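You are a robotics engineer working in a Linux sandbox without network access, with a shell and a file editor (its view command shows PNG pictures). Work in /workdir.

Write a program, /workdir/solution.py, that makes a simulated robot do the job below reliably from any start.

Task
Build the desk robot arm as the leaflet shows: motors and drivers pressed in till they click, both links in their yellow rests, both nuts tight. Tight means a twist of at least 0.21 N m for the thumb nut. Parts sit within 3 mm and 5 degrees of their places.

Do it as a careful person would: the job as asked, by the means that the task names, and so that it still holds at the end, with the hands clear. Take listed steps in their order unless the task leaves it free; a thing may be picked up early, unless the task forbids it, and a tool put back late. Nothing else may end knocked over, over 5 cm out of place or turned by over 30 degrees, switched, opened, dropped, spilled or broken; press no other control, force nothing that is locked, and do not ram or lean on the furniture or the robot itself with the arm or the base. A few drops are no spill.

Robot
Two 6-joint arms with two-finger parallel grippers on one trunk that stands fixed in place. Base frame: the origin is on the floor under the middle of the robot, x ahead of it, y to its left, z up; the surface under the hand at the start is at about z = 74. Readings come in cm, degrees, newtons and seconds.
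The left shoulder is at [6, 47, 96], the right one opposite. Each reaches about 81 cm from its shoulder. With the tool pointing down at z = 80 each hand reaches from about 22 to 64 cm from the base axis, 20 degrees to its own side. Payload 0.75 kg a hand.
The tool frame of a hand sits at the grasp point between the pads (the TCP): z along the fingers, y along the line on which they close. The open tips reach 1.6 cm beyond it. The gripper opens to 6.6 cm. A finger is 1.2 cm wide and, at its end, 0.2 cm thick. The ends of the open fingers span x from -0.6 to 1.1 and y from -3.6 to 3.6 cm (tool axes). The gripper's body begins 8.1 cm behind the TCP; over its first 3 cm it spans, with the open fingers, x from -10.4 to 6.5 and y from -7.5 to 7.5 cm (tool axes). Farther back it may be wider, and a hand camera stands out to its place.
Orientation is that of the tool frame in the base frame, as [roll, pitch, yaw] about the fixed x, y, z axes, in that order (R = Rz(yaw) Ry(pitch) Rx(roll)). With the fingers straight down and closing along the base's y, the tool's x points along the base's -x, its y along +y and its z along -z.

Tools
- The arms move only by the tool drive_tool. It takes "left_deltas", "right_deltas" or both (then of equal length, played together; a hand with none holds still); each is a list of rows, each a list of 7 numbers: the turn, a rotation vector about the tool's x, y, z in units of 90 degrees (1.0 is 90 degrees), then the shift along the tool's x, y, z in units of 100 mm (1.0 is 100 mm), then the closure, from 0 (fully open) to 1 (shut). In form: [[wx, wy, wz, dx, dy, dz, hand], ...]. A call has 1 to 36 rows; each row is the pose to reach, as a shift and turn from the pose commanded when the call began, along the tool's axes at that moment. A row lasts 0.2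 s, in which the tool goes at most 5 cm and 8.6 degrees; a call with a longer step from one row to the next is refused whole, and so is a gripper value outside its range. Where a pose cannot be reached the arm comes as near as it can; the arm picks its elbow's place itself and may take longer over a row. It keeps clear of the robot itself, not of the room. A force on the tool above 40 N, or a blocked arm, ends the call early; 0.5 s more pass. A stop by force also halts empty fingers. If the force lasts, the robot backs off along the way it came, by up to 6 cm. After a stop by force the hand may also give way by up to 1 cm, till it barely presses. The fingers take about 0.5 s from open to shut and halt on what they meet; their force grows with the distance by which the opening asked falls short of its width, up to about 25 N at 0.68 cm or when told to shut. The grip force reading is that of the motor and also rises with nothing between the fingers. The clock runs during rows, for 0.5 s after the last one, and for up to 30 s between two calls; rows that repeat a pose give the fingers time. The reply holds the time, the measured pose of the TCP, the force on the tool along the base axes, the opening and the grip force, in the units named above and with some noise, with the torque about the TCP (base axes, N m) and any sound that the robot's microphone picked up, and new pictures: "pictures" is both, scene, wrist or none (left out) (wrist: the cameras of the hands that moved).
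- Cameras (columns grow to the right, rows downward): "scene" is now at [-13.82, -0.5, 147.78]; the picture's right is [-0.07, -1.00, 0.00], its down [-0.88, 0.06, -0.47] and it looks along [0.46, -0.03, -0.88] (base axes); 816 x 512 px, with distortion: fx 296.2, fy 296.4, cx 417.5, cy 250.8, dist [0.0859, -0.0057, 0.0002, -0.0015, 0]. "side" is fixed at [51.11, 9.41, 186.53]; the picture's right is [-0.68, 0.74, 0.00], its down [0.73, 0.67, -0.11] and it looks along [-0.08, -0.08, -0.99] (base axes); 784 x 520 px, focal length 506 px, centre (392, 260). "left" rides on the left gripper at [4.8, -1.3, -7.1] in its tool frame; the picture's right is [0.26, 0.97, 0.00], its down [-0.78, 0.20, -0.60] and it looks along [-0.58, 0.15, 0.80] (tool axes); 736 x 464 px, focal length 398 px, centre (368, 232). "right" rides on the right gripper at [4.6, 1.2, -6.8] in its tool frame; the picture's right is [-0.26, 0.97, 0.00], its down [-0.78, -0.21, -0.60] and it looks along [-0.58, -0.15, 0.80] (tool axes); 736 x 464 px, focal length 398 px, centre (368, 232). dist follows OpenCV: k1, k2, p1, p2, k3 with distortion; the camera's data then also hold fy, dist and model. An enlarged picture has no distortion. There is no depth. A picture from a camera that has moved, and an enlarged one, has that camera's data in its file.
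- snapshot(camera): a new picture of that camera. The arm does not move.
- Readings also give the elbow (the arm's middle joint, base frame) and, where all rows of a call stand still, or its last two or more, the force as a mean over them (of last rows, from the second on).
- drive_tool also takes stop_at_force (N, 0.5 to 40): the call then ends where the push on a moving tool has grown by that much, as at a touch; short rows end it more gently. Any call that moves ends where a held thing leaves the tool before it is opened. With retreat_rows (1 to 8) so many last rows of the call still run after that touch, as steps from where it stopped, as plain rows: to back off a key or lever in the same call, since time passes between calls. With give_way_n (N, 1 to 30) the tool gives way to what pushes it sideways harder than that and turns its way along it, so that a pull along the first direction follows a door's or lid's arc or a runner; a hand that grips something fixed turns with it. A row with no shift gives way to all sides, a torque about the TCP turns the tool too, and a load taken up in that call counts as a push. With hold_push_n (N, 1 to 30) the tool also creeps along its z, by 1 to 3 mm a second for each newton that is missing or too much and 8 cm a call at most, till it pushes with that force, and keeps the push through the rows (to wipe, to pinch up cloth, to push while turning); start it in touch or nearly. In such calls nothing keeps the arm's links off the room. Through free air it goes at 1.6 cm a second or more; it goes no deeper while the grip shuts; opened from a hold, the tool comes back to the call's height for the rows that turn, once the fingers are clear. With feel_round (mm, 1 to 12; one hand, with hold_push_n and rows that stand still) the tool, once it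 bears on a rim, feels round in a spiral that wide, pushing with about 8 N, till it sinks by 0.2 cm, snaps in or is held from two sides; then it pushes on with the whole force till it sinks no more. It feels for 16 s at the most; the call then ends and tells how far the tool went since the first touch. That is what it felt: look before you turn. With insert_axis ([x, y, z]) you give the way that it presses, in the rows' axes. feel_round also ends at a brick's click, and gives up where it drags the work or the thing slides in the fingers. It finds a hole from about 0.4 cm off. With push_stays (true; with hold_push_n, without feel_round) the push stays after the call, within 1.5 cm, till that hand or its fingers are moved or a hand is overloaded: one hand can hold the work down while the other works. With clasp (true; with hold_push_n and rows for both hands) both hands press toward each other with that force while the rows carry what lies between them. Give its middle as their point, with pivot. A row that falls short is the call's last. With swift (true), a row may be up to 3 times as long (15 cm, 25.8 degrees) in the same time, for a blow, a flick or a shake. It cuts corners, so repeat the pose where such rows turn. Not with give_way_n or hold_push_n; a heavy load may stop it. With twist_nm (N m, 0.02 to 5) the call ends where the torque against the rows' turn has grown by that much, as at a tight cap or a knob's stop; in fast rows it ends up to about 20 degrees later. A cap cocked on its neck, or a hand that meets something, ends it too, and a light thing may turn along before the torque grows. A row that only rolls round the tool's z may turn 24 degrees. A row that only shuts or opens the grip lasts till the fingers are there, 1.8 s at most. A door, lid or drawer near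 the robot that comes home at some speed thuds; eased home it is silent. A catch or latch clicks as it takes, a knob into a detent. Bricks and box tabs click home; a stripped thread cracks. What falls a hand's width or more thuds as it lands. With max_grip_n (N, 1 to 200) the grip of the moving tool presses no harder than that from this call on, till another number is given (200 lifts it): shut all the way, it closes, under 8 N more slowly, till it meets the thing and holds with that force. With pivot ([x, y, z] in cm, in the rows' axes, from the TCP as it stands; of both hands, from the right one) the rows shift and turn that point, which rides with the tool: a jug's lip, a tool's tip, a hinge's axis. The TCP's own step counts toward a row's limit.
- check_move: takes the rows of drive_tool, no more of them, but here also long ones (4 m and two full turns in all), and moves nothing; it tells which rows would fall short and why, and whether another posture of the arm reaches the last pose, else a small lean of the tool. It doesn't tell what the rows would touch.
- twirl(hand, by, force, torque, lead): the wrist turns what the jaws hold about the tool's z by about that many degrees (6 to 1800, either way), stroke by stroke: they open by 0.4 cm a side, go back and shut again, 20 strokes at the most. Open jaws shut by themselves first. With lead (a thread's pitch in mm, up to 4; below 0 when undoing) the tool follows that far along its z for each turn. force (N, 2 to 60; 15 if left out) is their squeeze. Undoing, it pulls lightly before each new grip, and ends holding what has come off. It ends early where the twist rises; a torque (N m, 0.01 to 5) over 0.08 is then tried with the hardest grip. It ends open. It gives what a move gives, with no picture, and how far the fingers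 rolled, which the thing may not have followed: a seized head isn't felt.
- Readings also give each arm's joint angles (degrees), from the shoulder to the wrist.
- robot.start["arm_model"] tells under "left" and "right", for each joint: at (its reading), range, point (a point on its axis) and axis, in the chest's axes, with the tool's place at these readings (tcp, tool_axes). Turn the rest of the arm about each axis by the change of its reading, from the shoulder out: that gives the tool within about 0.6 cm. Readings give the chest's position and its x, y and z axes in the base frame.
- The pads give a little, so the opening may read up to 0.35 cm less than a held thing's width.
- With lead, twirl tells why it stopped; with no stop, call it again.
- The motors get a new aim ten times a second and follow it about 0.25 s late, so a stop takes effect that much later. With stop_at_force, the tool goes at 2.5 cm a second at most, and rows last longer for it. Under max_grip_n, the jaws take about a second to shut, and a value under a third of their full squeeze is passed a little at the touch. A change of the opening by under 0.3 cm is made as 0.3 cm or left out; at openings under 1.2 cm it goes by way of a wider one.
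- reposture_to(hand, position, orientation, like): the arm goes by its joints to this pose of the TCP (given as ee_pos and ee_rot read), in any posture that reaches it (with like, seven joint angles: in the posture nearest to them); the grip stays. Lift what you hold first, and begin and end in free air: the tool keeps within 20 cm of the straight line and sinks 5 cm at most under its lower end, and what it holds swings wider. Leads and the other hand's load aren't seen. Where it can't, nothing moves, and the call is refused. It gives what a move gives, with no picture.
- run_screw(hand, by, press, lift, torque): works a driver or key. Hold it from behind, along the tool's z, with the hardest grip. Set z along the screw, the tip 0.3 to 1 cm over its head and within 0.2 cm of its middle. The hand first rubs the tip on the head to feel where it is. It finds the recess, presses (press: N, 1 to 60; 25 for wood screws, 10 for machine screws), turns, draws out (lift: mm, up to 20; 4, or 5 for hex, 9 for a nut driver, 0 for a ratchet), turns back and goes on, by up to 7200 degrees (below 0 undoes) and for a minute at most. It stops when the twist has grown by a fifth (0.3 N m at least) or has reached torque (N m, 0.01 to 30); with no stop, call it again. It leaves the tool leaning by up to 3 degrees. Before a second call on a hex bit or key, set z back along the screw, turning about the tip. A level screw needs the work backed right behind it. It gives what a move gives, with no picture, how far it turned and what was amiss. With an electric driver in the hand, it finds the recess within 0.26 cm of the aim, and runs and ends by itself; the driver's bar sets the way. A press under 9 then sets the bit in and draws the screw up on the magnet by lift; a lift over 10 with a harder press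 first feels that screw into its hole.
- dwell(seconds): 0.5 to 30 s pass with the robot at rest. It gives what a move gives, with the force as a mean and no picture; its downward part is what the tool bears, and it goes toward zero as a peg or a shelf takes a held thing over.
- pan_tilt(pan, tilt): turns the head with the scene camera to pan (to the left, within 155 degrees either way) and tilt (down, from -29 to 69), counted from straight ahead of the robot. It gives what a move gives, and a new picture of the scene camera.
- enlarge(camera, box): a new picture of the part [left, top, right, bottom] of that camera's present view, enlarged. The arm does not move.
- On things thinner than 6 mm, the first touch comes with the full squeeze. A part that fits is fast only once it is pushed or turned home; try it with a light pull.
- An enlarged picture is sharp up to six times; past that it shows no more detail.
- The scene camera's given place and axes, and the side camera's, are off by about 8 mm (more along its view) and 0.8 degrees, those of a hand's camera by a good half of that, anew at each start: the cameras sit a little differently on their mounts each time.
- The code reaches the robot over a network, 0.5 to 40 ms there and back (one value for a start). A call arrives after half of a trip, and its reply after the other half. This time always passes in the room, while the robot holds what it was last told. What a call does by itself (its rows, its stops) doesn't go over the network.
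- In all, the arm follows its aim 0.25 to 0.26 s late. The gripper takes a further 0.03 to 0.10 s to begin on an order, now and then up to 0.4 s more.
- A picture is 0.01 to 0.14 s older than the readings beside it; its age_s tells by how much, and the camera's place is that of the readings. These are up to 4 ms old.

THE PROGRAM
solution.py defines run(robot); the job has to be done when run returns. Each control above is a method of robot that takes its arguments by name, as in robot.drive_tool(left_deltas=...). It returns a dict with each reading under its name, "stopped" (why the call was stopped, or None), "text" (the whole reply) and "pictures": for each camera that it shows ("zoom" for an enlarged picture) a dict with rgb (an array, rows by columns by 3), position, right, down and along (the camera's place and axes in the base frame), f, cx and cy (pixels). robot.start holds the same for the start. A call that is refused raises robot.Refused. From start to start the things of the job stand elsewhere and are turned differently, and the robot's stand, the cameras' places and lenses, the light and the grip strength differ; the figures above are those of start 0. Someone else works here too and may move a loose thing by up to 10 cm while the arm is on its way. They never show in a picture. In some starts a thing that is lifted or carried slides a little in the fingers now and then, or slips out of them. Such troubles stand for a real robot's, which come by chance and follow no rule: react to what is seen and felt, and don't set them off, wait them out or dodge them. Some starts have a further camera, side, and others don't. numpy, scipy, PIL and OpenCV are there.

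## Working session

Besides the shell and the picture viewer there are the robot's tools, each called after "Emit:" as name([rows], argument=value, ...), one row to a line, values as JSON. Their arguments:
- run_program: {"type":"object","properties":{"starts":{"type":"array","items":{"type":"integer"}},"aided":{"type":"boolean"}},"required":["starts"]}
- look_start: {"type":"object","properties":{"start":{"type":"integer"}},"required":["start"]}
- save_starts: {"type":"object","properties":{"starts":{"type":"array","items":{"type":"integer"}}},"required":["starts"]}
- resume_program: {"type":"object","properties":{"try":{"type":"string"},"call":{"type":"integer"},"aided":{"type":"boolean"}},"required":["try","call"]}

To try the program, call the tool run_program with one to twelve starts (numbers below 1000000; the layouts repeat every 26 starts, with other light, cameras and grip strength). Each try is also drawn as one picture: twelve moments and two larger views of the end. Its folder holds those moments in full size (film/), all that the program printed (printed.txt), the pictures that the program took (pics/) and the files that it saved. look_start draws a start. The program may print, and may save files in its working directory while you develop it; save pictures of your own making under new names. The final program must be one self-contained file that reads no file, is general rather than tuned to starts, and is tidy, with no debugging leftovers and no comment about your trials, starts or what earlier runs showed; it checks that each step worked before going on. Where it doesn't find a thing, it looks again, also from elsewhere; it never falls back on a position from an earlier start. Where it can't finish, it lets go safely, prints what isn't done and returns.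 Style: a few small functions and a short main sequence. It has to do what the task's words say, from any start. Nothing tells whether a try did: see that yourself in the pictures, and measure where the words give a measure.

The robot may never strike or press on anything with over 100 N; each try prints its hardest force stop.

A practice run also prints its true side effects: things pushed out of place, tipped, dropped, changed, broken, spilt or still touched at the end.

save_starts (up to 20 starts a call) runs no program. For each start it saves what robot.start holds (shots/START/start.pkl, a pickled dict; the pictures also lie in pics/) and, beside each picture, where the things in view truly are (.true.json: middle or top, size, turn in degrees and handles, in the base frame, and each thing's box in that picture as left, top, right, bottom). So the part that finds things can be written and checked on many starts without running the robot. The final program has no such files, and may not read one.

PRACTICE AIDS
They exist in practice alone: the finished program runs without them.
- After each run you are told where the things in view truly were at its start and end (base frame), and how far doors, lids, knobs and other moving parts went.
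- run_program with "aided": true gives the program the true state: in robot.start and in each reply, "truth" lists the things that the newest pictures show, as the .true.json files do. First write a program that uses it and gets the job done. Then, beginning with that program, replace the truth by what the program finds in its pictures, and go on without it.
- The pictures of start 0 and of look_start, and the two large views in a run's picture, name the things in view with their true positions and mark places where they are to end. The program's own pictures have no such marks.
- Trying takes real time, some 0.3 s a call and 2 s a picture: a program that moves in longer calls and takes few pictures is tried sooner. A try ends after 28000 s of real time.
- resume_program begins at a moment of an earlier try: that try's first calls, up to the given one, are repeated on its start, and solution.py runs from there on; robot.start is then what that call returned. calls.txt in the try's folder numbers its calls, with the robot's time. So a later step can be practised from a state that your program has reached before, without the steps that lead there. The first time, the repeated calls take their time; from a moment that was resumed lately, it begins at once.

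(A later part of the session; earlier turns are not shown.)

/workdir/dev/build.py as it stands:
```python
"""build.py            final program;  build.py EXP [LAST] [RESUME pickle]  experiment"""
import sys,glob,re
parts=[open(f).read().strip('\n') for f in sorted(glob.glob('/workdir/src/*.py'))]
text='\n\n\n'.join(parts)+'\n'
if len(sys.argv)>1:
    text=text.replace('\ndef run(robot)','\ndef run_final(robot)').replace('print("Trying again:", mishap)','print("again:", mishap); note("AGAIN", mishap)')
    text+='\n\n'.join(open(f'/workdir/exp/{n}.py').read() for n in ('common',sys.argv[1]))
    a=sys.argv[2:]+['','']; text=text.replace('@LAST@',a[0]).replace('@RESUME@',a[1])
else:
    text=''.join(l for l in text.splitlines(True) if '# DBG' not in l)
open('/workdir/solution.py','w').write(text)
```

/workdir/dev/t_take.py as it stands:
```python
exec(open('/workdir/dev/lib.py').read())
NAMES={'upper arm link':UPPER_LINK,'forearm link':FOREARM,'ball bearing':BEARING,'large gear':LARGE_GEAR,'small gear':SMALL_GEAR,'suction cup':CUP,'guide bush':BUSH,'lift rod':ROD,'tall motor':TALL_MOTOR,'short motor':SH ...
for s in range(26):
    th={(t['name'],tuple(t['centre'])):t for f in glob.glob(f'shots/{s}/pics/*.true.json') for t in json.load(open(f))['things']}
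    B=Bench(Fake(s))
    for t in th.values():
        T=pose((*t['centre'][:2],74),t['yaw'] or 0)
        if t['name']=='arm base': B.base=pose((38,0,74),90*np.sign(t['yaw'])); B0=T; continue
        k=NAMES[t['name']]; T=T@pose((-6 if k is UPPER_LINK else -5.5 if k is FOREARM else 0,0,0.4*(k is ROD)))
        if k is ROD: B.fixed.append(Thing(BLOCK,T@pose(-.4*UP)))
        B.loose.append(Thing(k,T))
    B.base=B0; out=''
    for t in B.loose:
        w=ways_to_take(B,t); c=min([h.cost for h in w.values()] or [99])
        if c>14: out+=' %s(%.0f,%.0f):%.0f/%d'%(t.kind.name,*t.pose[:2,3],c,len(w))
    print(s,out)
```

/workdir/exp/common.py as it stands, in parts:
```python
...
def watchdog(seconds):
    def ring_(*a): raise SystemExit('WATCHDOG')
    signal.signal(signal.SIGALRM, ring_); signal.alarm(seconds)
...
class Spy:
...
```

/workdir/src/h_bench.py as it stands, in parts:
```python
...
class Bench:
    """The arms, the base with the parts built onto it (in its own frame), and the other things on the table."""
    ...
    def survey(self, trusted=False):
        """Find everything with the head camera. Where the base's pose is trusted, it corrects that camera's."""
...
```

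```bash
cd /workdir; grep -v -E "steer|  base |  load |  seen|  low " runs/022_start10/log.txt | cut -c1-170 | head -90; for r in 021_start0 021_start1 021_start7; do echo $r; grep -E "PROBE|pressed|eased|=====|AGAIN" runs/$r/log.txt | cut -c1-150 | head -42; done
```

```text
453 570 ===== shoulder small gear cpu 0.66
453 570 take small gear left 8 [23.55 -8.31]
470 593   part tall motor 0.74 91 [-0.04 -0.02 -0.01 -0.11  0.01  0.02]
484 604   part tall motor 0.70 63 [-0.01 -0.01  0.   -0.11 -0.2  -0.07]
484 604   PROBE shoulder small gear left kin [ 0.11 -0.06  0.04] seen [ 0.07 -0.05  0.07] tilt 2.33
485 605     pressed 12 [ 0.07 -0.02 -0.01] [-0.7, -0.1, 11.2] 
486 606     pressed 20 [ 0.07 -0.   -0.02] [0.4, -0.1, 21.7] 
487 607     eased [ 0.05  0.01 -0.01] [-1.3, 0.5, -0.4] 
493 612   part shoulder small gear 0.86 108 [-0.01  0.02  0.02  0.16  0.2   0.58]
494 613 ===== shoulder large gear cpu 1.79
494 613 take large gear left 0 [29.55 38.02]
510 631   part upper link 0.79 151 [-0.01 -0.01  0.   -0.04 -0.07  0.07]
526 649     jiggled [ 0.06 -0.01  0.74] -0.79
530 652   part upper link 0.70 118 [ 0.01 -0.01  0.    0.    0.02  0.08]
530 652   PROBE shoulder large gear left kin [ 0.12 -0.05  0.76] seen [ 0.04 -0.05  0.74] tilt 0.07
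534 656   part upper link 0.81 155 [ 0.01 -0.01 -0.01  0.06  0.05  0.11]
553 679     jiggled [ 0.05 -0.    0.77] -0.42
557 682   part upper link 0.62 32 [ 0.01  0.02  0.01  0.02 -0.04 -0.07]
557 682   PROBE shoulder large gear left kin [ 0.05 -0.04  0.77] seen [-0.01  0.02  0.73] tilt 0.24
561 686   part upper link 0.68 35 [ 0.02  0.02 -0.   -0.    0.04 -0.16]
579 710     jiggled [0.02 0.02 0.74] 0.38
583 713   part upper link 0.74 177 [ 0.01  0.    0.01 -0.02 -0.15  0.04]
583 713   PROBE shoulder large gear left kin [ 0.06 -0.07  0.71] seen [ 0.02 -0.04  0.71] tilt 0.49
587 717   part upper link 0.79 208 [ 0.02  0.02 -0.    0.04  0.04 -0.04]
607 745     jiggled [-0.    0.05  0.18] -0.54
610 747   part upper link 0.24 12 [ 0.    0.02  0.01  0.01 -0.04  0.18]
610 747   PROBE shoulder large gear left kin [ 0.04  0.07 -0.05] seen [-0.04  0.06  0.05] tilt 0.18
611 748     pressed 12 [ 0.05  0.07 -0.05] [0.5, -0.6, 14.9] 
612 749     pressed 20 [ 0.05  0.07 -0.04] [1.8, -2.1, 23.5] 
613 750     eased [ 0.04  0.06 -0.05] [1.3, -3.4, 2.3] 
619 755   part shoulder large gear 0.68 174 [-0.01  0.04 -0.04  0.41  0.31 -1.65]
620 756 ===== shoulder nut cpu 4.58
620 756 take nut left 0 [46.37 36.8 ]
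635 774   part upper link 0.80 138 [-0.04 -0.02 -0.    0.06 -0.11  0.16]
662 856     twirl [ 0.05 -0.05  0.79] fingers rolled: 474.0|strokes: 9
663 934     twirl [-0.12  0.22 -1.07] fingers rolled: 504.0|strokes: 4
664 1001    STOP twirl the twist at the wrist rose to the torque asked for
664 1001     twirl [ 0.1   0.14 -2.57] fingers rolled: 22.0|strokes: 3|stopped: the twist at the wrist rose to the torque asked for
670 1006 AGAIN the base is not where it was
671 1007    STOP drive_tool stopped in row 2 (left hand): the arm was blocked
671 1007 Stopped stopped in row 2 (left hand): the arm was blocked; the commanded pose is now the measured one
021_start0
55 82 ===== ready cpu 15.32
207 273 ===== cup cpu 28.10
266 358     pressed 12 [0.14 0.39 0.02] [3.2, -6.9, 18.2] 
267 359     pressed 20 [ 0.13  0.35 -0.04] [3.0, -6.2, 25.7] 
268 361     eased [ 0.15  0.3  -0.04] [2.1, -3.3, 9.9] 
275 367 ===== first driver cpu 30.25
303 415     pressed 14 [ 0.1  -0.13  0.05] [-2.2, 2.7, 13.3] 
304 416     pressed 22 [ 0.11 -0.12 -0.06] [0.1, -0.7, 25.2] heard: snap
305 418     eased [ 0.11 -0.12 -0.03] [0.4, 0.9, 1.7] 
312 425 ===== second driver cpu 30.76
346 472     pressed 14 [0.23 0.05 0.12] [0.2, 0.7, 15.1] 
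347 474     pressed 22 [0.17 0.04 0.03] [0.4, 1.0, 25.1] heard: snap
348 475     eased [0.16 0.04 0.07] [-4.3, -6.1, -3.8] 
355 482 ===== shoulder bearing cpu 31.30
392 523     pressed 12 [ 0.07 -0.05  0.08] [-2.0, 3.3, 12.5] 
393 524     pressed 20 [ 0.06 -0.01 -0.18] [-2.6, 4.8, 18.0] 
394 526     eased [ 0.05 -0.01 -0.15] [-2.5, 3.9, 0.0] 
401 532 ===== tall motor cpu 32.13
431 572     pressed 14 [ 0.11 -0.29 -0.17] [1.2, -1.1, 15.5] 
432 573     pressed 22 [ 0.06 -0.13 -0.25] [-4.3, 2.8, 24.4] heard: snap
433 575     eased [ 0.06 -0.1  -0.23] [-0.5, 0.4, 4.4] 
440 582 ===== upper link cpu 32.66
440 582 AGAIN no way to fetch the upper link
450 589 AGAIN no way to fetch the upper link
021_start1
56 81 ===== ready cpu 14.98
209 270 ===== cup cpu 28.54
312 456     pressed 12 [-0.17  0.29 -0.07] [-0.3, 1.9, 20.0] 
313 457     pressed 20 [-0.15  0.26 -0.12] [1.6, -0.2, 26.9] 
314 459     eased [-0.15  0.18 -0.12] [0.2, -0.6, 11.2] 
321 465 ===== first driver cpu 31.01
346 493     pressed 14 [ 0.09  0.1  -0.03] [-0.7, -0.1, 15.9] heard: snap
347 494     eased [ 0.07  0.07 -0.03] [-10.7, 13.0, -2.4] 
354 501 ===== second driver cpu 31.51
394 570     pressed 14 [ 0.   -0.12  0.12] [-1.8, 3.2, 17.8] 
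395 572     pressed 22 [-0.01 -0.06  0.03] [5.0, -6.3, 29.0] heard: snap
396 574     eased [-0.06 -0.09  0.04] [-4.7, 4.6, -4.2] 
403 580 ===== shoulder bearing cpu 32.09
453 629     pressed 12 [0.08 0.11 0.01] [0.0, 0.6, 8.8] 
454 631     pressed 20 [ 0.07  0.14 -0.01] [1.1, -3.1, 17.5] 
455 633     eased [ 0.03  0.11 -0.07] [6.6, -11.8, 0.7] 
462 639 ===== tall motor cpu 32.87
487 671     pressed 14 [-0.07 -0.1  -0.15] [-8.1, 14.7, 19.2] heard: snap
488 673     eased [-0.11 -0.13 -0.17] [2.4, -0.3, 8.6] 
495 679 ===== upper link cpu 34.08
562 754     pressed 12 [-0.02 -0.03 -0.13] [2.7, -4.3, 10.4] 
563 755     pressed 20 [ 0.01 -0.02 -0.14] [2.5, -5.6, 23.8] 
564 757     eased [-0.03 -0.05 -0.15] [6.6, -12.0, 1.3] 
571 764 ===== shoulder small gear cpu 37.16
600 810     pressed 12 [ 1.22 -2.04 -0.22] [7.2, -12.5, 14.1] 
601 812     pressed 20 [ 1.19 -2.11 -0.35] [3.2, -6.2, 18.7] 
602 814     eased [ 1.09 -2.19 -0.29] [-4.8, 7.5, 0.0] 
609 820 ===== shoulder large gear cpu 37.77
693 914 AGAIN the base is not where it was
789 1018 AGAIN the base is not where it was
021_start7
56 82 ===== ready cpu 15.49
213 273 ===== cup cpu 28.48
277 357     pressed 12 [-0.05  0.4   0.06] [-4.0, -4.2, 16.4] 
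278 358     pressed 20 [-0.04  0.28 -0.07] [-3.6, -3.0, 23.8] 
279 360     eased [-0.05  0.3  -0.07] [-6.1, -5.5, 5.8] 
286 366 ===== first driver cpu 30.68
312 394     pressed 14 [0.08 0.02 0.02] [4.6, -8.8, 16.9] 
313 396     pressed 22 [ 0.09  0.   -0.07] [3.1, -7.3, 25.0] heard: snap
314 398     eased [ 0.06 -0.01 -0.09] [6.0, -9.4, 0.9] 
321 404 ===== second driver cpu 31.18
352 446     pressed 14 [ 0.07 -0.05  0.08] [0.2, -1.0, 18.0] 
353 448     pressed 22 [ 0.02 -0.02  0.01] [-5.0, 9.0, 23.4] heard: snap
354 450     eased [-0.01 -0.04 -0.02] [0.6, 0.0, 0.3] 
361 456 ===== shoulder bearing cpu 31.66
392 486     pressed 12 [0.   0.02 0.1 ] [-3.3, 3.8, 15.4] 
393 487     pressed 20 [ 0.    0.05 -0.14] [1.2, -2.6, 24.9] 
394 489     eased [-0.01  0.03 -0.14] [-0.2, -1.3, 6.1] 
401 495 ===== tall motor cpu 32.45
432 534     eased [-0.05 -0.06 -0.19] [1.4, -1.6, 0.9] 
439 540 ===== upper link cpu 32.98
473 575     pressed 12 [0.05 0.02 0.03] [-1.7, 4.5, 12.7] 
474 576     pressed 20 [0.06 0.03 0.01] [-3.9, 5.8, 20.1] 
475 578     eased [ 0.05  0.03 -0.  ] [1.0, -3.7, 1.4] 
482 584 ===== shoulder small gear cpu 33.55
510 617     pressed 12 [-0.13  0.28  0.1 ] [-3.2, -5.5, 17.7] 
511 618     pressed 20 [-0.11  0.28 -0.04] [-5.0, -12.1, 22.1] 
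512 620     eased [-0.12  0.27 -0.04] [0.7, 1.2, 4.5] 
519 626 ===== shoulder large gear cpu 34.21
545 657     pressed 12 [0.03 0.02 0.47] [1.9, -3.5, 11.9] 
546 658     pressed 20 [0.03 0.02 0.42] [-0.3, 0.2, 19.2] 
547 660     eased [0.01 0.01 0.42] [-2.0, 3.6, -0.6] 
660 789 AGAIN the shoulder large gear does not go in
694 822     pressed 12 [ 0.08 -0.1   0.44] [-3.4, 4.6, 13.0] 
695 823     pressed 20 [ 0.08 -0.1   0.41] [-3.6, 4.4, 18.6] 
696 824     eased [ 0.07 -0.13  0.42] [2.0, -2.6, 4.5] 
812 956 AGAIN the shoulder large gear does not go in
```

```bash
cd /workdir; cat > /tmp/l.py <<'E'
import glob,json,numpy as np
for s in range(26):
    th={(t['name'],tuple(t['centre'])):t for f in glob.glob(f'shots/{s}/pics/*.true.json') for t in json.load(open(f))['things']}
    g=lambda n:[(round(t['centre'][0]),round(t['centre'][1])) for t in th.values() if t['name']==n]
    b=[t for t in th.values() if t['name']=='arm base'][0]
    r=g('lift rod')
    cupside=np.sign(b['yaw'])
    print(s,'base',b['centre'][:2],round(b['yaw']),'rod',r,'FAR' if r and np.sign(r[0][1])!=cupside else '', 'up',g('upper arm link'),'fore',g('forearm link'),'tall',g('tall motor'),'short',g('short motor'))
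E
python3 /tmp/l.py; python3 dev/t_take.py
```

```text
0 base [50.3, 0.5] -94 rod [(60, -34)]  up [(68, 28)] fore [(34, -33)] tall [(53, 19)] short [(51, -24)]
1 base [57.1, 1.3] 102 rod [(56, -38)] FAR up [(66, 33)] fore [(46, -43)] tall [(67, 42)] short [(56, -26)]
2 base [48.0, 3.5] -97 rod [(65, -27)]  up [(51, 35)] fore [(72, -44)] tall [(62, -6)] short [(44, -26)]
3 base [52.8, 2.5] -84 rod [(48, -31)]  up [(36, 43)] fore [(63, -28)] tall [(46, 41)] short [(41, -3)]
4 base [51.9, -1.1] 85 rod [(57, -34)] FAR up [(60, 43)] fore [(35, -42)] tall [(50, 19)] short [(37, -23)]
5 base [52.3, 1.7] -77 rod [(58, -37)]  up [(56, 38)] fore [(69, -26)] tall [(48, 39)] short [(66, -34)]
6 base [44.1, -3.8] -92 rod [(52, -41)]  up [(63, 32)] fore [(64, -38)] tall [(49, 34)] short [(42, -27)]
7 base [49.1, 3.7] -91 rod [(64, -40)]  up [(62, 37)] fore [(56, -26)] tall [(36, 12)] short [(35, -33)]
8 base [49.6, 14.9] -87 rod [(56, -29)]  up [(52, 54)] fore [(51, -19)] tall [(59, 38)] short [(64, -25)]
9 base [55.4, 14.5] -94 rod [(58, -23)]  up [(59, 53)] fore [(41, -7)] tall [(47, 43)] short [(53, -14)]
10 base [43.5, -2.0] -90 rod [(41, -41)]  up [(44, 28)] fore [(44, -25)] tall [(58, 22)] short [(41, -52)]
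11 base [48.5, -7.0] -90 rod [(63, -38)]  up [(60, 26)] fore [(48, -37)] tall [(35, 19)] short [(69, -41)]
12 base [54.9, -3.8] 96 rod [(52, -50)] FAR up [(52, 42)] fore [(65, -32)] tall [(53, 20)] short [(73, -43)]
13 base [55.4, -2.0] -110 rod [(69, -38)]  up [(57, 27)] fore [(56, -32)] tall [(32, 9)] short [(68, -30)]
14 base [48.5, 3.0] -90 rod [(60, -30)]  up [(44, 42)] fore [(49, -29)] tall [(28, 36)] short [(42, -43)]
15 base [47.2, 14.1] -90 rod [(50, -24)]  up [(45, 54)] fore [(62, -20)] tall [(60, 24)] short [(33, 12)]
16 base [51.5, 0.6] -91 rod [(56, -32)]  up [(74, 31)] fore [(43, -44)] tall [(37, 9)] short [(39, -32)]
17 base [47.5, -9.7] -92 rod [(58, -37)]  up [(54, 16)] fore [(29, -40)] tall [(45, 23)] short [(60, -22)]
18 base [49.4, 4.8] -94 rod [(49, -38)]  up [(48, 51)] fore [(35, -6)] tall [(46, 31)] short [(72, -20)]
19 base [48.1, -8.0] -95 rod [(62, -46)]  up [(58, 33)] fore [(48, -36)] tall [(34, 4)] short [(28, -25)]
20 base [54.6, 2.9] 89 rod [(49, -40)] FAR up [(56, 34)] fore [(49, -26)] tall [(39, 12)] short [(43, 2)]
21 base [48.5, -2.0] -90 rod [(60, -46)]  up [(56, 36)] fore [(53, -28)] tall [(35, 7)] short [(39, -32)]
22 base [59.2, -15.2] 85 rod [(71, -49)] FAR up [(37, 23)] fore [(48, -51)] tall [(47, 39)] short [(57, -36)]
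23 base [50.0, -2.6] 80 rod [(44, -38)] FAR up [(46, 37)] fore [(43, -28)] tall [(31, 16)] short [(29, -14)]
24 base [54.7, 2.9] -79 rod [(60, -32)]  up [(64, 42)] fore [(76, -26)] tall [(60, 26)] short [(66, -40)]
25 base [46.8, -2.2] -88 rod [(49, -44)]  up [(53, 36)] fore [(51, -23)] tall [(52, 26)] short [(60, -8)]
0 
1 
2  tall motor(62,-6):99/0
3  driver(65,4):99/0
4 
5  short motor(66,-34):99/0
6 
7 
8  short motor(64,-25):18/1
9 
10 
11  short motor(69,-41):99/0
12 
13 
14  bearing(61,1):99/0
15  cup(59,5):15/5
16  bush(66,-9):16/2
17  bearing(60,-6):19/2
18  short motor(72,-20):99/0
19  small gear(61,2):17/1
20 
21  driver(61,1):99/0
22 
23 
24  forearm link(74,-31):99/0 short motor(66,-40):99/0
25 
```

```bash
cd /workdir; cat dev/t_drag.py; python3 - <<'E'
import pickle,glob,numpy as np
for p in sorted(glob.glob('/workdir/runs/*/state_ready.pkl')):
    S=pickle.load(open(p,'rb'))
    print(p, S['base'][:2,3].round(1), [(n,T[:2,3].round(1),round(np.degrees(np.arctan2(T[1,0],T[0,0])))) for n,T in S['fixed']], S['table'].min(0).round(0), S['table'].max(0).round(0))
E
python3 -c "
import json
print(json.load(open('/workdir/shots/5/pics/000_scene.true.json')))" | cut -c1-900; ls runs/018_start105 runs/016_start6 | head -40
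```

```text
exec(open('/workdir/dev/lib.py').read())
for s in range(26):
    b=[t for f in glob.glob(f'shots/{s}/pics/*.true.json') for t in json.load(open(f))['things'] if t['name']=='arm base'][0]
    B=Bench(Fake(s)); B.base=pose((*b['centre'][:2],74),b['yaw']); goal=pose((37.5,0,74),90*np.sign(b['yaw'])); out=''
    for i in range(5):
        path,team=plan_drag(B,goal); B.base=path[-1]
        out+=' | %d '%len(path)+' '.join('%s %.1f l%.0f'%(a.side[0],g.width,180-lean_of(G)) for a,g,G in team)
        if np.allclose(B.base,goal,atol=1e-3): break
    print(s,b['centre'][:2],b['yaw'],out)
/workdir/runs/019_start0/state_ready.pkl [49.6  0.3] [('leaflet', array([68. , -9.4]), 16), ('block', array([ 59.3, -34.3]), -1)] [ 22. -57.] [91. 62.]
/workdir/runs/019_start1/state_ready.pkl [57.7  1.6] [('leaflet', array([74.3,  0.5]), 2), ('block', array([ 57.4, -37.6]), 17)] [ 28. -61.] [98. 58.]
/workdir/runs/019_start10/state_ready.pkl [43.7 -2.1] [('leaflet', array([64.2,  0.8]), 3), ('block', array([ 41.5, -40.8]), -34)] [ 23. -61.] [87. 57.]
/workdir/runs/019_start7/state_ready.pkl [49.6  3.4] [('leaflet', array([64.4,  5.4]), -6), ('block', array([ 64.4, -40. ]), 28)] [ 23. -57.] [92. 62.]
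/workdir/runs/021_start0/state_ready.pkl [49.6  0.2] [('leaflet', array([68. , -9.4]), 16), ('block', array([ 59.3, -34.3]), -1)] [ 22. -57.] [92. 62.]
/workdir/runs/021_start1/state_ready.pkl [57.8  1.7] [('leaflet', array([74.3,  0.6]), 2), ('block', array([ 57.4, -37.5]), 16)] [ 28. -61.] [98. 58.]
/workdir/runs/021_start10/state_ready.pkl [43.7 -2.1] [('leaflet', array([64.2,  0.8]), 3), ('block', array([ 41.5, -40.8]), -34)] [ 23. -61.] [87. 57.]
/workdir/runs/021_start7/state_ready.pkl [49.5  3.4] [('leaflet', array([64.3,  5.4]), -6), ('block', array([ 64.3, -40.1]), 28)] [ 23. -57.] [92. 62.]
{'time_s': 0.0, 'things': [{'name': 'arm base', 'centre': [52.3, 1.7, 78.7], 'size': [30.0, 14.0, 9.4], 'yaw': -77.0, 'tilt': 0, 'foot_top_z': [74.0, 83.4], 'box': [335, 131, 459, 202]}, {'name': 'upper arm link', 'centre': [55.5, 38.3, 78.0], 'size': [15.6, 3.6, 8.0], 'yaw': 101.0, 'tilt': 0, 'foot_top_z': [74.0, 82.0], 'box': [217, 144, 288, 174]}, {'name': 'forearm link', 'centre': [68.6, -26.4, 75.0], 'size': [14.6, 3.6, 2.1], 'yaw': 8.0, 'tilt': 0, 'foot_top_z': [74.0, 76.1], 'box': [481, 104, 506, 140]}, {'name': 'ball bearing', 'centre': [41.9, 41.8, 74.4], 'size': [3.0, 2.9, 0.9], 'yaw': 96.0, 'tilt': 0, 'foot_top_z': [74.0, 74.9], 'box': [225, 200, 240, 212]}, {'name': 'large gear', 'centre': [40.0, 29.9, 74.9], 'size': [5.2, 5.2, 1.8], 'yaw': -142.0, 'tilt': 0, 'foot_top_z': [74.0, 75.8], 'box': [270, 201, 294, 220]}, {'name': 'small gear', 'centre': [51.8, 51.8, 74.8], 'size':
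runs/016_start6:
calls.txt
film
film.png
log.pkl
pics
printed.txt
sight.pkl
solution.py

runs/018_start105:
calls.txt
film
film.png
pics
printed.txt
solution.py
survey.pkl
```

```bash
cd /workdir; cat > exp/survey.py <<'E'
def run(robot):
    watchdog(400)
    robot = Spy(robot); bench = Bench(robot); bench.survey()
    S = dict(base=bench.base, table=bench.table, loose=[(k.name, T) for k, T in bench.loose], fixed=[(k.name, T) for k, T in bench.fixed])
    pickle.dump(S, open('layout.pkl', 'wb')); print(len(bench.loose), len(bench.fixed))
E
python3 dev/build.py survey
```

```text
(no output)
```

Emit:
run_program(starts=[0,1,2,3,4,5,6,7,8,9,10,11])

```text
start 0: the program ran to its end; ended at 8 s after 9 calls; force stops 0; side effects: none; picture: runs/026_start0/film.png
truly, at the start (base frame, cm): arm base middle [50.3, 0.5, 78.7], turned -94.0 degrees; upper arm link middle [67.9, 28.3, 78.0], turned 121.0 degrees; forearm link middle [33.8, -33.0, 75.0], turned -104.0 degrees; ball bearing middle [53.4, 43.4, 74.4], turned -86.0 degrees; large gear middle [33.7, 29.6, 74.9], turned 90.0 degrees; small gear middle [36.8, 8.9, 74.8], turned -77.0 degrees; ball bearing middle [56.8, -22.5, 74.4], turned 69.0 degrees; large gear middle [44.3, -27.6, 74.9], turned -169.0 degrees; small gear middle [32.1, -5.5, 74.8], turned -11.0 degrees; suction cup middle [32.8, 14.7, 75.2], turned 9.0 degrees; guide bush middle [38.6, -14.8, 75.2], turned -81.0 degrees; lift rod middle [59.9, -34.0, 80.2], turned -90.0 degrees; tall motor middle [53.2, 19.0, 77.1], turned 177.0 degrees; short motor middle [51.3, -23.8, 76.4], turned 125.0 degrees; thumb nut middle [66.4, 39.4, 74.8], turned 83.0 degrees; motor driver middle [29.7, 1.6, 75.2], turned -31.0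 degrees
truly, at the end (base frame, cm): arm base middle [50.3, 0.5, 78.7], turned -94.0 degrees; upper arm link middle [67.9, 28.3, 78.0], turned 121.0 degrees; forearm link middle [33.8, -33.0, 75.0], turned -104.0 degrees; ball bearing middle [53.4, 43.4, 74.4], turned -86.0 degrees; large gear middle [33.7, 29.6, 74.9], turned 90.0 degrees; small gear middle [36.8, 8.9, 74.8], turned -77.0 degrees; ball bearing middle [56.8, -22.5, 74.4], turned 69.0 degrees; large gear middle [44.3, -27.6, 74.9], turned -169.0 degrees; small gear middle [32.1, -5.5, 74.8], turned -11.0 degrees; suction cup middle [32.8, 14.7, 75.2], turned 9.0 degrees; guide bush middle [38.6, -14.8, 75.2], turned -81.0 degrees; lift rod middle [59.9, -34.0, 80.2], turned -90.0 degrees; tall motor middle [53.2, 19.0, 77.1], turned 177.0 degrees; short motor middle [51.3, -23.8, 76.4], turned 125.0 degrees; thumb nut middle [66.4, 39.4, 74.8], turned 83.0 degrees; motor driver middle [29.7, 1.6, 75.2], turned -31.0 degrees
17 2

start 1: the program ran to its end; ended at 8 s after 9 calls; force stops 0; side effects: none; picture: runs/026_start1/film.png
truly, at the start (base frame, cm): arm base middle [57.1, 1.3, 78.7], turned 102.0 degrees; upper arm link middle [66.1, 32.6, 78.0], turned 18.0 degrees; forearm link middle [46.0, -42.9, 75.0], turned 95.0 degrees; ball bearing middle [32.0, 11.4, 74.4], turned -22.0 degrees; large gear middle [36.6, 23.0, 74.9], turned 56.0 degrees; small gear middle [51.2, 22.0, 74.8], turned 180.0 degrees; ball bearing middle [75.3, -43.8, 74.4], turned 66.0 degrees; large gear middle [64.3, -35.4, 74.9], turned 14.0 degrees; small gear middle [34.8, 0.2, 74.8], turned 84.0 degrees; suction cup middle [43.5, -5.9, 75.2], turned -152.0 degrees; guide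 bush middle [45.4, -25.0, 75.2], turned 40.0 degrees; lift rod middle [56.0, -37.9, 80.2], turned -74.0 degrees; tall motor middle [67.0, 41.5, 77.1], turned 89.0 degrees; short motor middle [55.5, -25.9, 76.4], turned 89.0 degrees; thumb nut middle [40.3, 13.4, 74.8], turned 89.0 degrees; motor driver middle [50.4, 28.8, 75.2], turned 126.0 degrees
truly, at the end (base frame, cm): arm base middle [57.1, 1.3, 78.7], turned 102.0 degrees; upper arm link middle [66.1, 32.6, 78.0], turned 18.0 degrees; forearm link middle [46.0, -42.9, 75.0], turned 95.0 degrees; ball bearing middle [32.0, 11.4, 74.4], turned -22.0 degrees; large gear middle [36.6, 23.0, 74.9], turned 56.0 degrees; small gear middle [51.2, 22.0, 74.8], turned 180.0 degrees; ball bearing middle [75.3, -43.8, 74.4], turned 66.0 degrees; large gear middle [64.3, -35.4, 74.9], turned 14.0 degrees; small gear middle [34.8, 0.2, 74.8], turned 84.0 degrees; suction cup middle [43.5, -5.9, 75.2], turned -152.0 degrees; guide bush middle [45.4, -25.0, 75.2], turned 40.0 degrees; lift rod middle [56.0, -37.9, 80.2], turned -74.0 degrees; tall motor middle [67.0, 41.5, 77.1], turned 89.0 degrees; short motor middle [55.5, -25.9, 76.4], turned 89.0 degrees; thumb nut middle [40.3, 13.4, 74.8], turned 89.0 degrees; motor driver middle [50.4, 28.8, 75.2], turned 126.0 degrees
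17 2

start 2: the program ran to its end; ended at 8 s after 9 calls; force stops 0; side effects: none; picture: runs/026_start2/film.png
truly, at the start (base frame, cm): arm base middle [48.0, 3.5, 78.7], turned -97.0 degrees; upper arm link middle [50.6, 35.0, 78.0], turned 168.0 degrees; forearm link middle [72.0, -44.2, 75.0], turned -55.0 degrees; ball bearing middle [53.4, 42.0, 74.4], turned 84.0 degrees; large gear middle [28.7, 33.8, 74.9], turned -136.0 degrees; small gear middle [64.4, 34.4, 74.8], turned -78.0 degrees; ball bearing middle [50.0, -21.9, 74.4], turned -48.0 degrees; large gear middle [38.0, -34.4, 74.9], turned 16.0 degrees; small gear middle [33.9, -12.1, 74.8], turned -19.0 degrees; suction cup middle [28.7, 22.7, 75.2], turned -33.0 degrees; guide bush middle [54.0, 25.7, 75.2], turned -153.0 degrees; lift rod middle [64.8, -27.0, 80.2], turned -87.0 degrees; tall motor middle [62.3, -5.8, 77.1], turned -180.0 degrees; short motor middle [43.6, -26.2, 76.4], turned 80.0 degrees; thumb nut middle [33.4, 14.1, 74.8], turned -44.0 degrees; motor driver middle [46.4, 51.4, 75.2], turned 71.0 degrees
truly, at the end (base frame, cm): arm base middle [48.0, 3.5, 78.7], turned -97.0 degrees; upper arm link middle [50.6, 35.0, 78.0], turned 168.0 degrees; forearm link middle [72.0, -44.2, 75.0], turned -55.0 degrees; ball bearing middle [53.4, 42.0, 74.4], turned 84.0 degrees; large gear middle [28.7, 33.8, 74.9], turned -136.0 degrees; small gear middle [64.4, 34.4, 74.8], turned -78.0 degrees; ball bearing middle [50.0, -21.9, 74.4], turned -48.0 degrees; large gear middle [38.0, -34.4, 74.9], turned 16.0 degrees; small gear middle [33.9, -12.1, 74.8], turned -19.0 degrees; suction cup middle [28.7, 22.7, 75.2], turned -33.0 degrees; guide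 bush middle [54.0, 25.7, 75.2], turned -153.0 degrees; lift rod middle [64.8, -27.0, 80.2], turned -87.0 degrees; tall motor middle [62.3, -5.8, 77.1], turned -180.0 degrees; short motor middle [43.6, -26.2, 76.4], turned 80.0 degrees; thumb nut middle [33.4, 14.1, 74.8], turned -44.0 degrees; motor driver middle [46.4, 51.4, 75.2], turned 71.0 degrees
17 2

start 3: the program ran to its end; ended at 8 s after 9 calls; force stops 0; side effects: none; picture: runs/026_start3/film.png
truly, at the start (base frame, cm): arm base middle [52.8, 2.5, 78.7], turned -84.0 degrees; upper arm link middle [36.5, 43.1, 78.0], turned -66.0 degrees; forearm link middle [63.4, -28.0, 75.0], turned -166.0 degrees; ball bearing middle [65.5, 26.4, 74.4], turned 88.0 degrees; large gear middle [35.7, 26.2, 74.9], turned -125.0 degrees; small gear middle [49.6, 35.0, 74.8], turned 32.0 degrees; ball bearing middle [39.4, -13.4, 74.4], turned -50.0 degrees; large gear middle [37.8, -45.7, 74.9], turned -63.0 degrees; small gear middle [47.8, -17.2, 74.8], turned 141.0 degrees; suction cup middle [31.2, -12.9, 75.2], turned 106.0 degrees; guide bush middle [44.3, 23.4, 75.2], turned 105.0 degrees; lift rod middle [48.3, -30.8, 80.2], turned -116.0 degrees; tall motor middle [45.6, 40.9, 77.1], turned 139.0 degrees; short motor middle [40.7, -3.1, 76.4], turned 82.0 degrees; thumb nut middle [51.3, 28.5, 74.8], turned 140.0 degrees; motor driver middle [64.6, 4.1, 75.2], turned 44.0 degrees
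truly, at the end (base frame, cm): arm base middle [52.8, 2.5, 78.7], turned -84.0 degrees; upper arm link middle [36.5, 43.1, 78.0], turned -66.0 degrees; forearm link middle [63.4, -28.0, 75.0], turned -166.0 degrees; ball bearing middle [65.5, 26.4, 74.4], turned 88.0 degrees; large gear middle [35.7, 26.2, 74.9], turned -125.0 degrees; small gear middle [49.6, 35.0, 74.8], turned 32.0 degrees; ball bearing middle [39.4, -13.4, 74.4], turned -50.0 degrees; large gear middle [37.8, -45.7, 74.9], turned -63.0 degrees; small gear middle [47.8, -17.2, 74.8], turned 141.0 degrees; suction cup middle [31.2, -12.9, 75.2], turned 106.0 degrees; guide bush middle [44.3, 23.4, 75.2], turned 105.0 degrees; lift rod middle [48.3, -30.8, 80.2], turned -116.0 degrees; tall motor middle [45.6, 40.9, 77.1], turned 139.0 degrees; short motor middle [40.7, -3.1, 76.4], turned 82.0 degrees; thumb nut middle [51.3, 28.5, 74.8], turned 140.0 degrees; motor driver middle [64.6, 4.1, 75.2], turned 44.0 degrees
17 2

start 4: the program ran to its end; ended at 8 s after 9 calls; force stops 0; side effects: none; picture: runs/026_start4/film.png
truly, at the start (base frame, cm): arm base middle [51.9, -1.1, 78.7], turned 85.0 degrees; upper arm link middle [60.1, 42.8, 78.0], turned 2.0 degrees; forearm link middle [34.8, -41.5, 75.0], turned 164.0 degrees; ball bearing middle [27.7, 19.2, 74.4], turned 19.0 degrees; large gear middle [48.8, 34.0, 74.9], turned -41.0 degrees; small gear middle [35.6, -4.7, 74.8], turned -153.0 degrees; ball bearing middle [33.2, -10.6, 74.4], turned 147.0 degrees; large gear middle [50.0, -53.2, 74.9], turned -178.0 degrees; small gear middle [36.4, 10.3, 74.8], turned -83.0 degrees; suction cup middle [35.3, 3.4, 75.2], turned -23.0 degrees; guide bush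 middle [28.9, -24.9, 75.2], turned -69.0 degrees; lift rod middle [57.2, -33.9, 80.2], turned -88.0 degrees; tall motor middle [50.0, 19.4, 77.1], turned 170.0 degrees; short motor middle [36.7, -23.2, 76.4], turned -52.0 degrees; thumb nut middle [29.5, 36.4, 74.8], turned 79.0 degrees; motor driver middle [42.7, 40.7, 75.2], turned 94.0 degrees
truly, at the end (base frame, cm): arm base middle [51.9, -1.1, 78.7], turned 85.0 degrees; upper arm link middle [60.1, 42.8, 78.0], turned 2.0 degrees; forearm link middle [34.8, -41.5, 75.0], turned 164.0 degrees; ball bearing middle [27.7, 19.2, 74.4], turned 19.0 degrees; large gear middle [48.8, 34.0, 74.9], turned -41.0 degrees; small gear middle [35.6, -4.7, 74.8], turned -153.0 degrees; ball bearing middle [33.2, -10.6, 74.4], turned 147.0 degrees; large gear middle [50.0, -53.2, 74.9], turned -178.0 degrees; small gear middle [36.4, 10.3, 74.8], turned -83.0 degrees; suction cup middle [35.3, 3.4, 75.2], turned -23.0 degrees; guide bush middle [28.9, -24.9, 75.2], turned -69.0 degrees; lift rod middle [57.2, -33.9, 80.2], turned -88.0 degrees; tall motor middle [50.0, 19.4, 77.1], turned 170.0 degrees; short motor middle [36.7, -23.2, 76.4], turned -52.0 degrees; thumb nut middle [29.5, 36.4, 74.8], turned 79.0 degrees; motor driver middle [42.7, 40.7, 75.2], turned 94.0 degrees
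17 2

start 5: the program ran to its end; ended at 8 s after 9 calls; force stops 0; side effects: none; picture: runs/026_start5/film.png
truly, at the start (base frame, cm): arm base middle [52.3, 1.7, 78.7], turned -77.0 degrees; upper arm link middle [55.5, 38.3, 78.0], turned 101.0 degrees; forearm link middle [68.6, -26.4, 75.0], turned 8.0 degrees; ball bearing middle [41.9, 41.8, 74.4], turned 96.0 degrees; large gear middle [40.0, 29.9, 74.9], turned -142.0 degrees; small gear middle [51.8, 51.8, 74.8], turned 155.0 degrees; ball bearing middle [27.6, -11.1, 74.4], turned -109.0 degrees; large gear middle [41.2, -42.0, 74.9], turned 0.0 degrees; small gear middle [45.8, -25.3, 74.8], turned -93.0 degrees; suction cup middle [30.4, 15.7, 75.2], turned 66.0 degrees; guide bush middle [35.0, 9.4, 75.2], turned -117.0 degrees; lift rod middle [58.3, -37.3, 80.2], turned -75.0 degrees; tall motor middle [47.9, 39.4, 77.1], turned 58.0 degrees; short motor middle [65.8, -33.8, 76.4], turned 24.0 degrees; thumb nut middle [28.1, 40.6, 74.8], turned 78.0 degrees; motor driver middle [31.2, 0.5, 75.2], turned 149.0 degrees
truly, at the end (base frame, cm): arm base middle [52.3, 1.7, 78.7], turned -77.0 degrees; upper arm link middle [55.5, 38.3, 78.0], turned 101.0 degrees; forearm link middle [68.6, -26.4, 75.0], turned 8.0 degrees; ball bearing middle [41.9, 41.8, 74.4], turned 96.0 degrees; large gear middle [40.0, 29.9, 74.9], turned -142.0 degrees; small gear middle [51.8, 51.8, 74.8], turned 155.0 degrees; ball bearing middle [27.6, -11.1, 74.4], turned -109.0 degrees; large gear middle [41.2, -42.0, 74.9], turned 0.0 degrees; small gear middle [45.8, -25.3, 74.8], turned -93.0 degrees; suction cup middle [30.4, 15.7, 75.2], turned 66.0 degrees; guide bush middle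 [35.0, 9.4, 75.2], turned -117.0 degrees; lift rod middle [58.3, -37.3, 80.2], turned -75.0 degrees; tall motor middle [47.9, 39.4, 77.1], turned 58.0 degrees; short motor middle [65.8, -33.8, 76.4], turned 24.0 degrees; thumb nut middle [28.1, 40.6, 74.8], turned 78.0 degrees; motor driver middle [31.2, 0.5, 75.2], turned 149.0 degrees
17 2

start 6: the program ran to its end; ended at 8 s after 9 calls; force stops 0; side effects: none; picture: runs/026_start6/film.png
truly, at the start (base frame, cm): arm base middle [44.1, -3.8, 78.7], turned -92.0 degrees; upper arm link middle [63.4, 32.0, 78.0], turned -91.0 degrees; forearm link middle [63.6, -38.2, 75.0], turned 39.0 degrees; ball bearing middle [30.9, 33.9, 74.4], turned -38.0 degrees; large gear middle [31.8, 20.6, 74.9], turned -96.0 degrees; small gear middle [43.5, 20.0, 74.8], turned -40.0 degrees; ball bearing middle [30.2, 3.8, 74.4], turned -168.0 degrees; large gear middle [38.5, -38.2, 74.9], turned 155.0 degrees; small gear middle [59.0, -19.2, 74.8], turned -115.0 degrees; suction cup middle [30.7, 9.5, 75.2], turned 14.0 degrees; guide bush middle [31.7, -19.6, 75.2], turned 166.0 degrees; lift rod middle [52.0, -40.6, 80.2], turned -76.0 degrees; tall motor middle [48.8, 34.4, 77.1], turned 81.0 degrees; short motor middle [41.6, -27.2, 76.4], turned 152.0 degrees; thumb nut middle [41.7, 31.4, 74.8], turned -177.0 degrees; motor driver middle [58.3, 6.1, 75.2], turned 22.0 degrees
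truly, at the end (base frame, cm): arm base middle [44.1, -3.8, 78.7], turned -92.0 degrees; upper arm link middle [63.4, 32.0, 78.0], turned -91.0 degrees; forearm link middle [63.6, -38.2, 75.0], turned 39.0 degrees; ball bearing middle [30.9, 33.9, 74.4], turned -38.0 degrees; large gear middle [31.8, 20.6, 74.9], turned -96.0 degrees; small gear middle [43.5, 20.0, 74.8], turned -40.0 degrees; ball bearing middle [30.2, 3.8, 74.4], turned -168.0 degrees; large gear middle [38.5, -38.2, 74.9], turned 155.0 degrees; small gear middle [59.0, -19.2, 74.8], turned -115.0 degrees; suction cup middle [30.7, 9.5, 75.2], turned 14.0 degrees; guide bush middle [31.7, -19.6, 75.2], turned 166.0 degrees; lift rod middle [52.0, -40.6, 80.2], turned -76.0 degrees; tall motor middle [48.8, 34.4, 77.1], turned 81.0 degrees; short motor middle [41.6, -27.2, 76.4], turned 152.0 degrees; thumb nut middle [41.7, 31.4, 74.8], turned -177.0 degrees; motor driver middle [58.3, 6.1, 75.2], turned 22.0 degrees
17 2

start 7: the program ran to its end; ended at 8 s after 9 calls; force stops 0; side effects: none; picture: runs/026_start7/film.png
truly, at the start (base frame, cm): arm base middle [49.1, 3.7, 78.7], turned -91.0 degrees; upper arm link middle [62.5, 37.0, 78.0], turned 24.0 degrees; forearm link middle [55.6, -26.0, 75.0], turned -53.0 degrees; ball bearing middle [49.9, 25.6, 74.4], turned 61.0 degrees; large gear middle [37.8, 40.7, 74.9], turned -17.0 degrees; small gear middle [32.7, -2.4, 74.8], turned -78.0 degrees; ball bearing middle [46.1, -27.7, 74.4], turned -4.0 degrees; large gear middle [40.3, -39.9, 74.9], turned -22.0 degrees; small gear middle [32.4, -18.8, 74.8], turned -102.0 degrees; suction cup middle [34.9, 21.1, 75.2], turned 150.0 degrees; guide bush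 middle [27.6, -5.9, 75.2], turned 65.0 degrees; lift rod middle [63.6, -39.8, 80.2], turned -62.0 degrees; tall motor middle [35.6, 11.7, 77.1], turned 150.0 degrees; short motor middle [34.9, -32.9, 76.4], turned -88.0 degrees; thumb nut middle [44.3, 48.4, 74.8], turned -138.0 degrees; motor driver middle [30.2, 14.2, 75.2], turned 88.0 degrees
truly, at the end (base frame, cm): arm base middle [49.1, 3.7, 78.7], turned -91.0 degrees; upper arm link middle [62.5, 37.0, 78.0], turned 24.0 degrees; forearm link middle [55.6, -26.0, 75.0], turned -53.0 degrees; ball bearing middle [49.9, 25.6, 74.4], turned 61.0 degrees; large gear middle [37.8, 40.7, 74.9], turned -17.0 degrees; small gear middle [32.7, -2.4, 74.8], turned -78.0 degrees; ball bearing middle [46.1, -27.7, 74.4], turned -4.0 degrees; large gear middle [40.3, -39.9, 74.9], turned -22.0 degrees; small gear middle [32.4, -18.8, 74.8], turned -102.0 degrees; suction cup middle [34.9, 21.1, 75.2], turned 150.0 degrees; guide bush middle [27.6, -5.9, 75.2], turned 65.0 degrees; lift rod middle [63.6, -39.8, 80.2], turned -62.0 degrees; tall motor middle [35.6, 11.7, 77.1], turned 150.0 degrees; short motor middle [34.9, -32.9, 76.4], turned -88.0 degrees; thumb nut middle [44.3, 48.4, 74.8], turned -138.0 degrees; motor driver middle [30.2, 14.2, 75.2], turned 88.0 degrees
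17 2

start 8: the program crashed; ended at 7 s after 9 calls; force stops 0; side effects: none; picture: runs/026_start8/film.png
truly, at the start (base frame, cm): arm base middle [49.6, 14.9, 78.7], turned -87.0 degrees; upper arm link middle [52.4, 53.8, 78.0], turned -59.0 degrees; forearm link middle [51.1, -19.1, 75.0], turned -164.0 degrees; ball bearing middle [61.6, 51.6, 74.4], turned 67.0 degrees; large gear middle [34.7, 25.9, 74.9], turned 114.0 degrees; small gear middle [68.6, 43.9, 74.8], turned -50.0 degrees; ball bearing middle [47.0, -39.1, 74.4], turned -19.0 degrees; large gear middle [36.0, -16.0, 74.9], turned -179.0 degrees; small gear middle [52.9, -9.3, 74.8], turned 74.0 degrees; suction cup middle [38.5, 5.0, 75.2], turned -31.0 degrees; guide bush middle [34.7, -22.8, 75.2], turned -129.0 degrees; lift rod middle [56.2, -29.1, 80.2], turned -128.0 degrees; tall motor middle [58.6, 37.9, 77.1], turned -123.0 degrees; short motor middle [64.3, -25.3, 76.4], turned -174.0 degrees; thumb nut middle [42.3, 46.5, 74.8], turned -97.0 degrees; motor driver middle [43.2, 34.8, 75.2], turned 124.0 degrees
truly, at the end (base frame, cm): arm base middle [49.6, 14.9, 78.7], turned -87.0 degrees; upper arm link middle [52.4, 53.8, 78.0], turned -59.0 degrees; forearm link middle [51.1, -19.1, 75.0], turned -164.0 degrees; ball bearing middle [61.6, 51.6, 74.4], turned 67.0 degrees; large gear middle [34.7, 25.9, 74.9], turned 114.0 degrees; small gear middle [68.6, 43.9, 74.8], turned -50.0 degrees; ball bearing middle [47.0, -39.1, 74.4], turned -19.0 degrees; large gear middle [36.0, -16.0, 74.9], turned -179.0 degrees; small gear middle [52.9, -9.3, 74.8], turned 74.0 degrees; suction cup middle [38.5, 5.0, 75.2], turned -31.0 degrees; guide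 bush middle [34.7, -22.8, 75.2], turned -129.0 degrees; lift rod middle [56.2, -29.1, 80.2], turned -128.0 degrees; tall motor middle [58.6, 37.9, 77.1], turned -123.0 degrees; short motor middle [64.3, -25.3, 76.4], turned -174.0 degrees; thumb nut middle [42.3, 46.5, 74.8], turned -97.0 degrees; motor driver middle [43.2, 34.8, 75.2], turned 124.0 degrees
Traceback (most recent call last):
  File "solution.py", line 1482, in run
    robot = Spy(robot); bench = Bench(robot); bench.survey()
                                              ~~~~~~~~~~~~^^
  File "solution.py", line 960, in survey
    raise Mishap("the base is not to be seen")
<run_path>.Mishap: the base is not to be seen

start 9: the program ran to its end; ended at 7 s after 9 calls; force stops 0; side effects: none; picture: runs/026_start9/film.png
truly, at the start (base frame, cm): arm base middle [55.4, 14.5, 78.7], turned -94.0 degrees; upper arm link middle [59.2, 53.1, 78.0], turned -166.0 degrees; forearm link middle [40.9, -6.8, 75.0], turned 87.0 degrees; ball bearing middle [52.7, 34.2, 74.4], turned 162.0 degrees; large gear middle [61.9, 44.8, 74.9], turned 98.0 degrees; small gear middle [31.5, 29.6, 74.8], turned -58.0 degrees; ball bearing middle [32.5, -10.8, 74.4], turned -130.0 degrees; large gear middle [43.3, -30.8, 74.9], turned 113.0 degrees; small gear middle [58.3, -41.5, 74.8], turned -48.0 degrees; suction cup middle [34.7, 11.0, 75.2], turned 74.0 degrees; guide bush middle [47.2, 34.7, 75.2], turned 176.0 degrees; lift rod middle [57.6, -23.1, 80.2], turned -73.0 degrees; tall motor middle [47.1, 43.2, 77.1], turned 135.0 degrees; short motor middle [53.3, -13.8, 76.4], turned -85.0 degrees; thumb nut middle [40.5, 60.5, 74.8], turned -84.0 degrees; motor driver middle [33.4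, 18.1, 75.2], turned 82.0 degrees
truly, at the end (base frame, cm): arm base middle [55.4, 14.5, 78.7], turned -94.0 degrees; upper arm link middle [59.2, 53.1, 78.0], turned -166.0 degrees; forearm link middle [40.9, -6.8, 75.0], turned 87.0 degrees; ball bearing middle [52.7, 34.2, 74.4], turned 162.0 degrees; large gear middle [61.9, 44.8, 74.9], turned 98.0 degrees; small gear middle [31.5, 29.6, 74.8], turned -58.0 degrees; ball bearing middle [32.5, -10.8, 74.4], turned -130.0 degrees; large gear middle [43.3, -30.8, 74.9], turned 113.0 degrees; small gear middle [58.3, -41.5, 74.8], turned -48.0 degrees; suction cup middle [34.7, 11.0, 75.2], turned 74.0 degrees; guide bush middle [47.2, 34.7, 75.2], turned 176.0 degrees; lift rod middle [57.6, -23.1, 80.2], turned -73.0 degrees; tall motor middle [47.1, 43.2, 77.1], turned 135.0 degrees; short motor middle [53.3, -13.8, 76.4], turned -85.0 degrees; thumb nut middle [40.5, 60.5, 74.8], turned -84.0 degrees; motor driver middle [33.4, 18.1, 75.2], turned 82.0 degrees
17 2

start 10: the program ran to its end; ended at 8 s after 9 calls; force stops 0; side effects: none; picture: runs/026_start10/film.png
truly, at the start (base frame, cm): arm base middle [43.5, -2.0, 78.7], turned -90.0 degrees; upper arm link middle [44.5, 27.5, 78.0], turned 7.0 degrees; forearm link middle [43.6, -25.1, 75.0], turned -149.0 degrees; ball bearing middle [55.3, -5.2, 74.4], turned -37.0 degrees; large gear middle [29.3, 38.3, 74.9], turned -104.0 degrees; small gear middle [23.3, -8.3, 74.8], turned -94.0 degrees; ball bearing middle [56.7, -12.3, 74.4], turned 104.0 degrees; large gear middle [30.6, -37.3, 74.9], turned 116.0 degrees; small gear middle [59.7, -39.3, 74.8], turned 130.0 degrees; suction cup middle [30.7, 29.1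, 75.2], turned -78.0 degrees; guide bush middle [30.8, -5.4, 75.2], turned 51.0 degrees; lift rod middle [41.1, -40.6, 80.2], turned -124.0 degrees; tall motor middle [57.6, 22.0, 77.1], turned -104.0 degrees; short motor middle [41.2, -52.0, 76.4], turned -131.0 degrees; thumb nut middle [46.1, 37.0, 74.8], turned -13.0 degrees; motor driver middle [27.8, 2.8, 75.2], turned -120.0 degrees
truly, at the end (base frame, cm): arm base middle [43.5, -2.0, 78.7], turned -90.0 degrees; upper arm link middle [44.5, 27.5, 78.0], turned 7.0 degrees; forearm link middle [43.6, -25.1, 75.0], turned -149.0 degrees; ball bearing middle [55.3, -5.2, 74.4], turned -37.0 degrees; large gear middle [29.3, 38.3, 74.9], turned -104.0 degrees; small gear middle [23.3, -8.3, 74.8], turned -94.0 degrees; ball bearing middle [56.7, -12.3, 74.4], turned 104.0 degrees; large gear middle [30.6, -37.3, 74.9], turned 116.0 degrees; small gear middle [59.7, -39.3, 74.8], turned 130.0 degrees; suction cup middle [30.7, 29.1, 75.2], turned -78.0 degrees; guide bush middle [30.8, -5.4, 75.2], turned 51.0 degrees; lift rod middle [41.1, -40.6, 80.2], turned -124.0 degrees; tall motor middle [57.6, 22.0, 77.1], turned -104.0 degrees; short motor middle [41.2, -52.0, 76.4], turned -131.0 degrees; thumb nut middle [46.1, 37.0, 74.8], turned -13.0 degrees; motor driver middle [27.8, 2.8, 75.2], turned -120.0 degrees
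17 2

start 11: the program ran to its end; ended at 8 s after 9 calls; force stops 0; side effects: none; picture: runs/026_start11/film.png
truly, at the start (base frame, cm): arm base middle [48.5, -7.0, 78.7], turned -90.0 degrees; upper arm link middle [60.5, 25.9, 78.0], turned 3.0 degrees; forearm link middle [47.9, -36.7, 75.0], turned -28.0 degrees; ball bearing middle [56.7, 11.7, 74.4], turned 163.0 degrees; large gear middle [43.6, 22.5, 74.9], turned 113.0 degrees; small gear middle [33.8, 36.5, 74.8], turned -52.0 degrees; ball bearing middle [36.2, -48.9, 74.4], turned 88.0 degrees; large gear middle [32.3, -41.2, 74.9], turned -85.0 degrees; small gear middle [47.2, -26.5, 74.8], turned -138.0 degrees; suction cup middle [36.7, -28.4, 75.2], turned -116.0 degrees; guide bush middle [27.7, -14.1, 75.2], turned -82.0 degrees; lift rod middle [62.9, -38.0, 80.2], turned -86.0 degrees; tall motor middle [34.9, 18.6, 77.1], turned 161.0 degrees; short motor middle [69.1, -40.7, 76.4], turned -69.0 degrees; thumb nut middle [52.0, 18.9, 74.8], turned -3.0 degrees; motor driver middle [26.6, 13.3, 75.2], turned 76.0 degrees
truly, at the end (base frame, cm): arm base middle [48.5, -7.0, 78.7], turned -90.0 degrees; upper arm link middle [60.5, 25.9, 78.0], turned 3.0 degrees; forearm link middle [47.9, -36.7, 75.0], turned -28.0 degrees; ball bearing middle [56.7, 11.7, 74.4], turned 163.0 degrees; large gear middle [43.6, 22.5, 74.9], turned 113.0 degrees; small gear middle [33.8, 36.5, 74.8], turned -52.0 degrees; ball bearing middle [36.2, -48.9, 74.4], turned 88.0 degrees; large gear middle [32.3, -41.2, 74.9], turned -85.0 degrees; small gear middle [47.2, -26.5, 74.8], turned -138.0 degrees; suction cup middle [36.7, -28.4, 75.2], turned -116.0 degrees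; guide bush middle [27.7, -14.1, 75.2], turned -82.0 degrees; lift rod middle [62.9, -38.0, 80.2], turned -86.0 degrees; tall motor middle [34.9, 18.6, 77.1], turned 161.0 degrees; short motor middle [69.1, -40.7, 76.4], turned -69.0 degrees; thumb nut middle [52.0, 18.9, 74.8], turned -3.0 degrees; motor driver middle [26.6, 13.3, 75.2], turned 76.0 degrees
16 2
```

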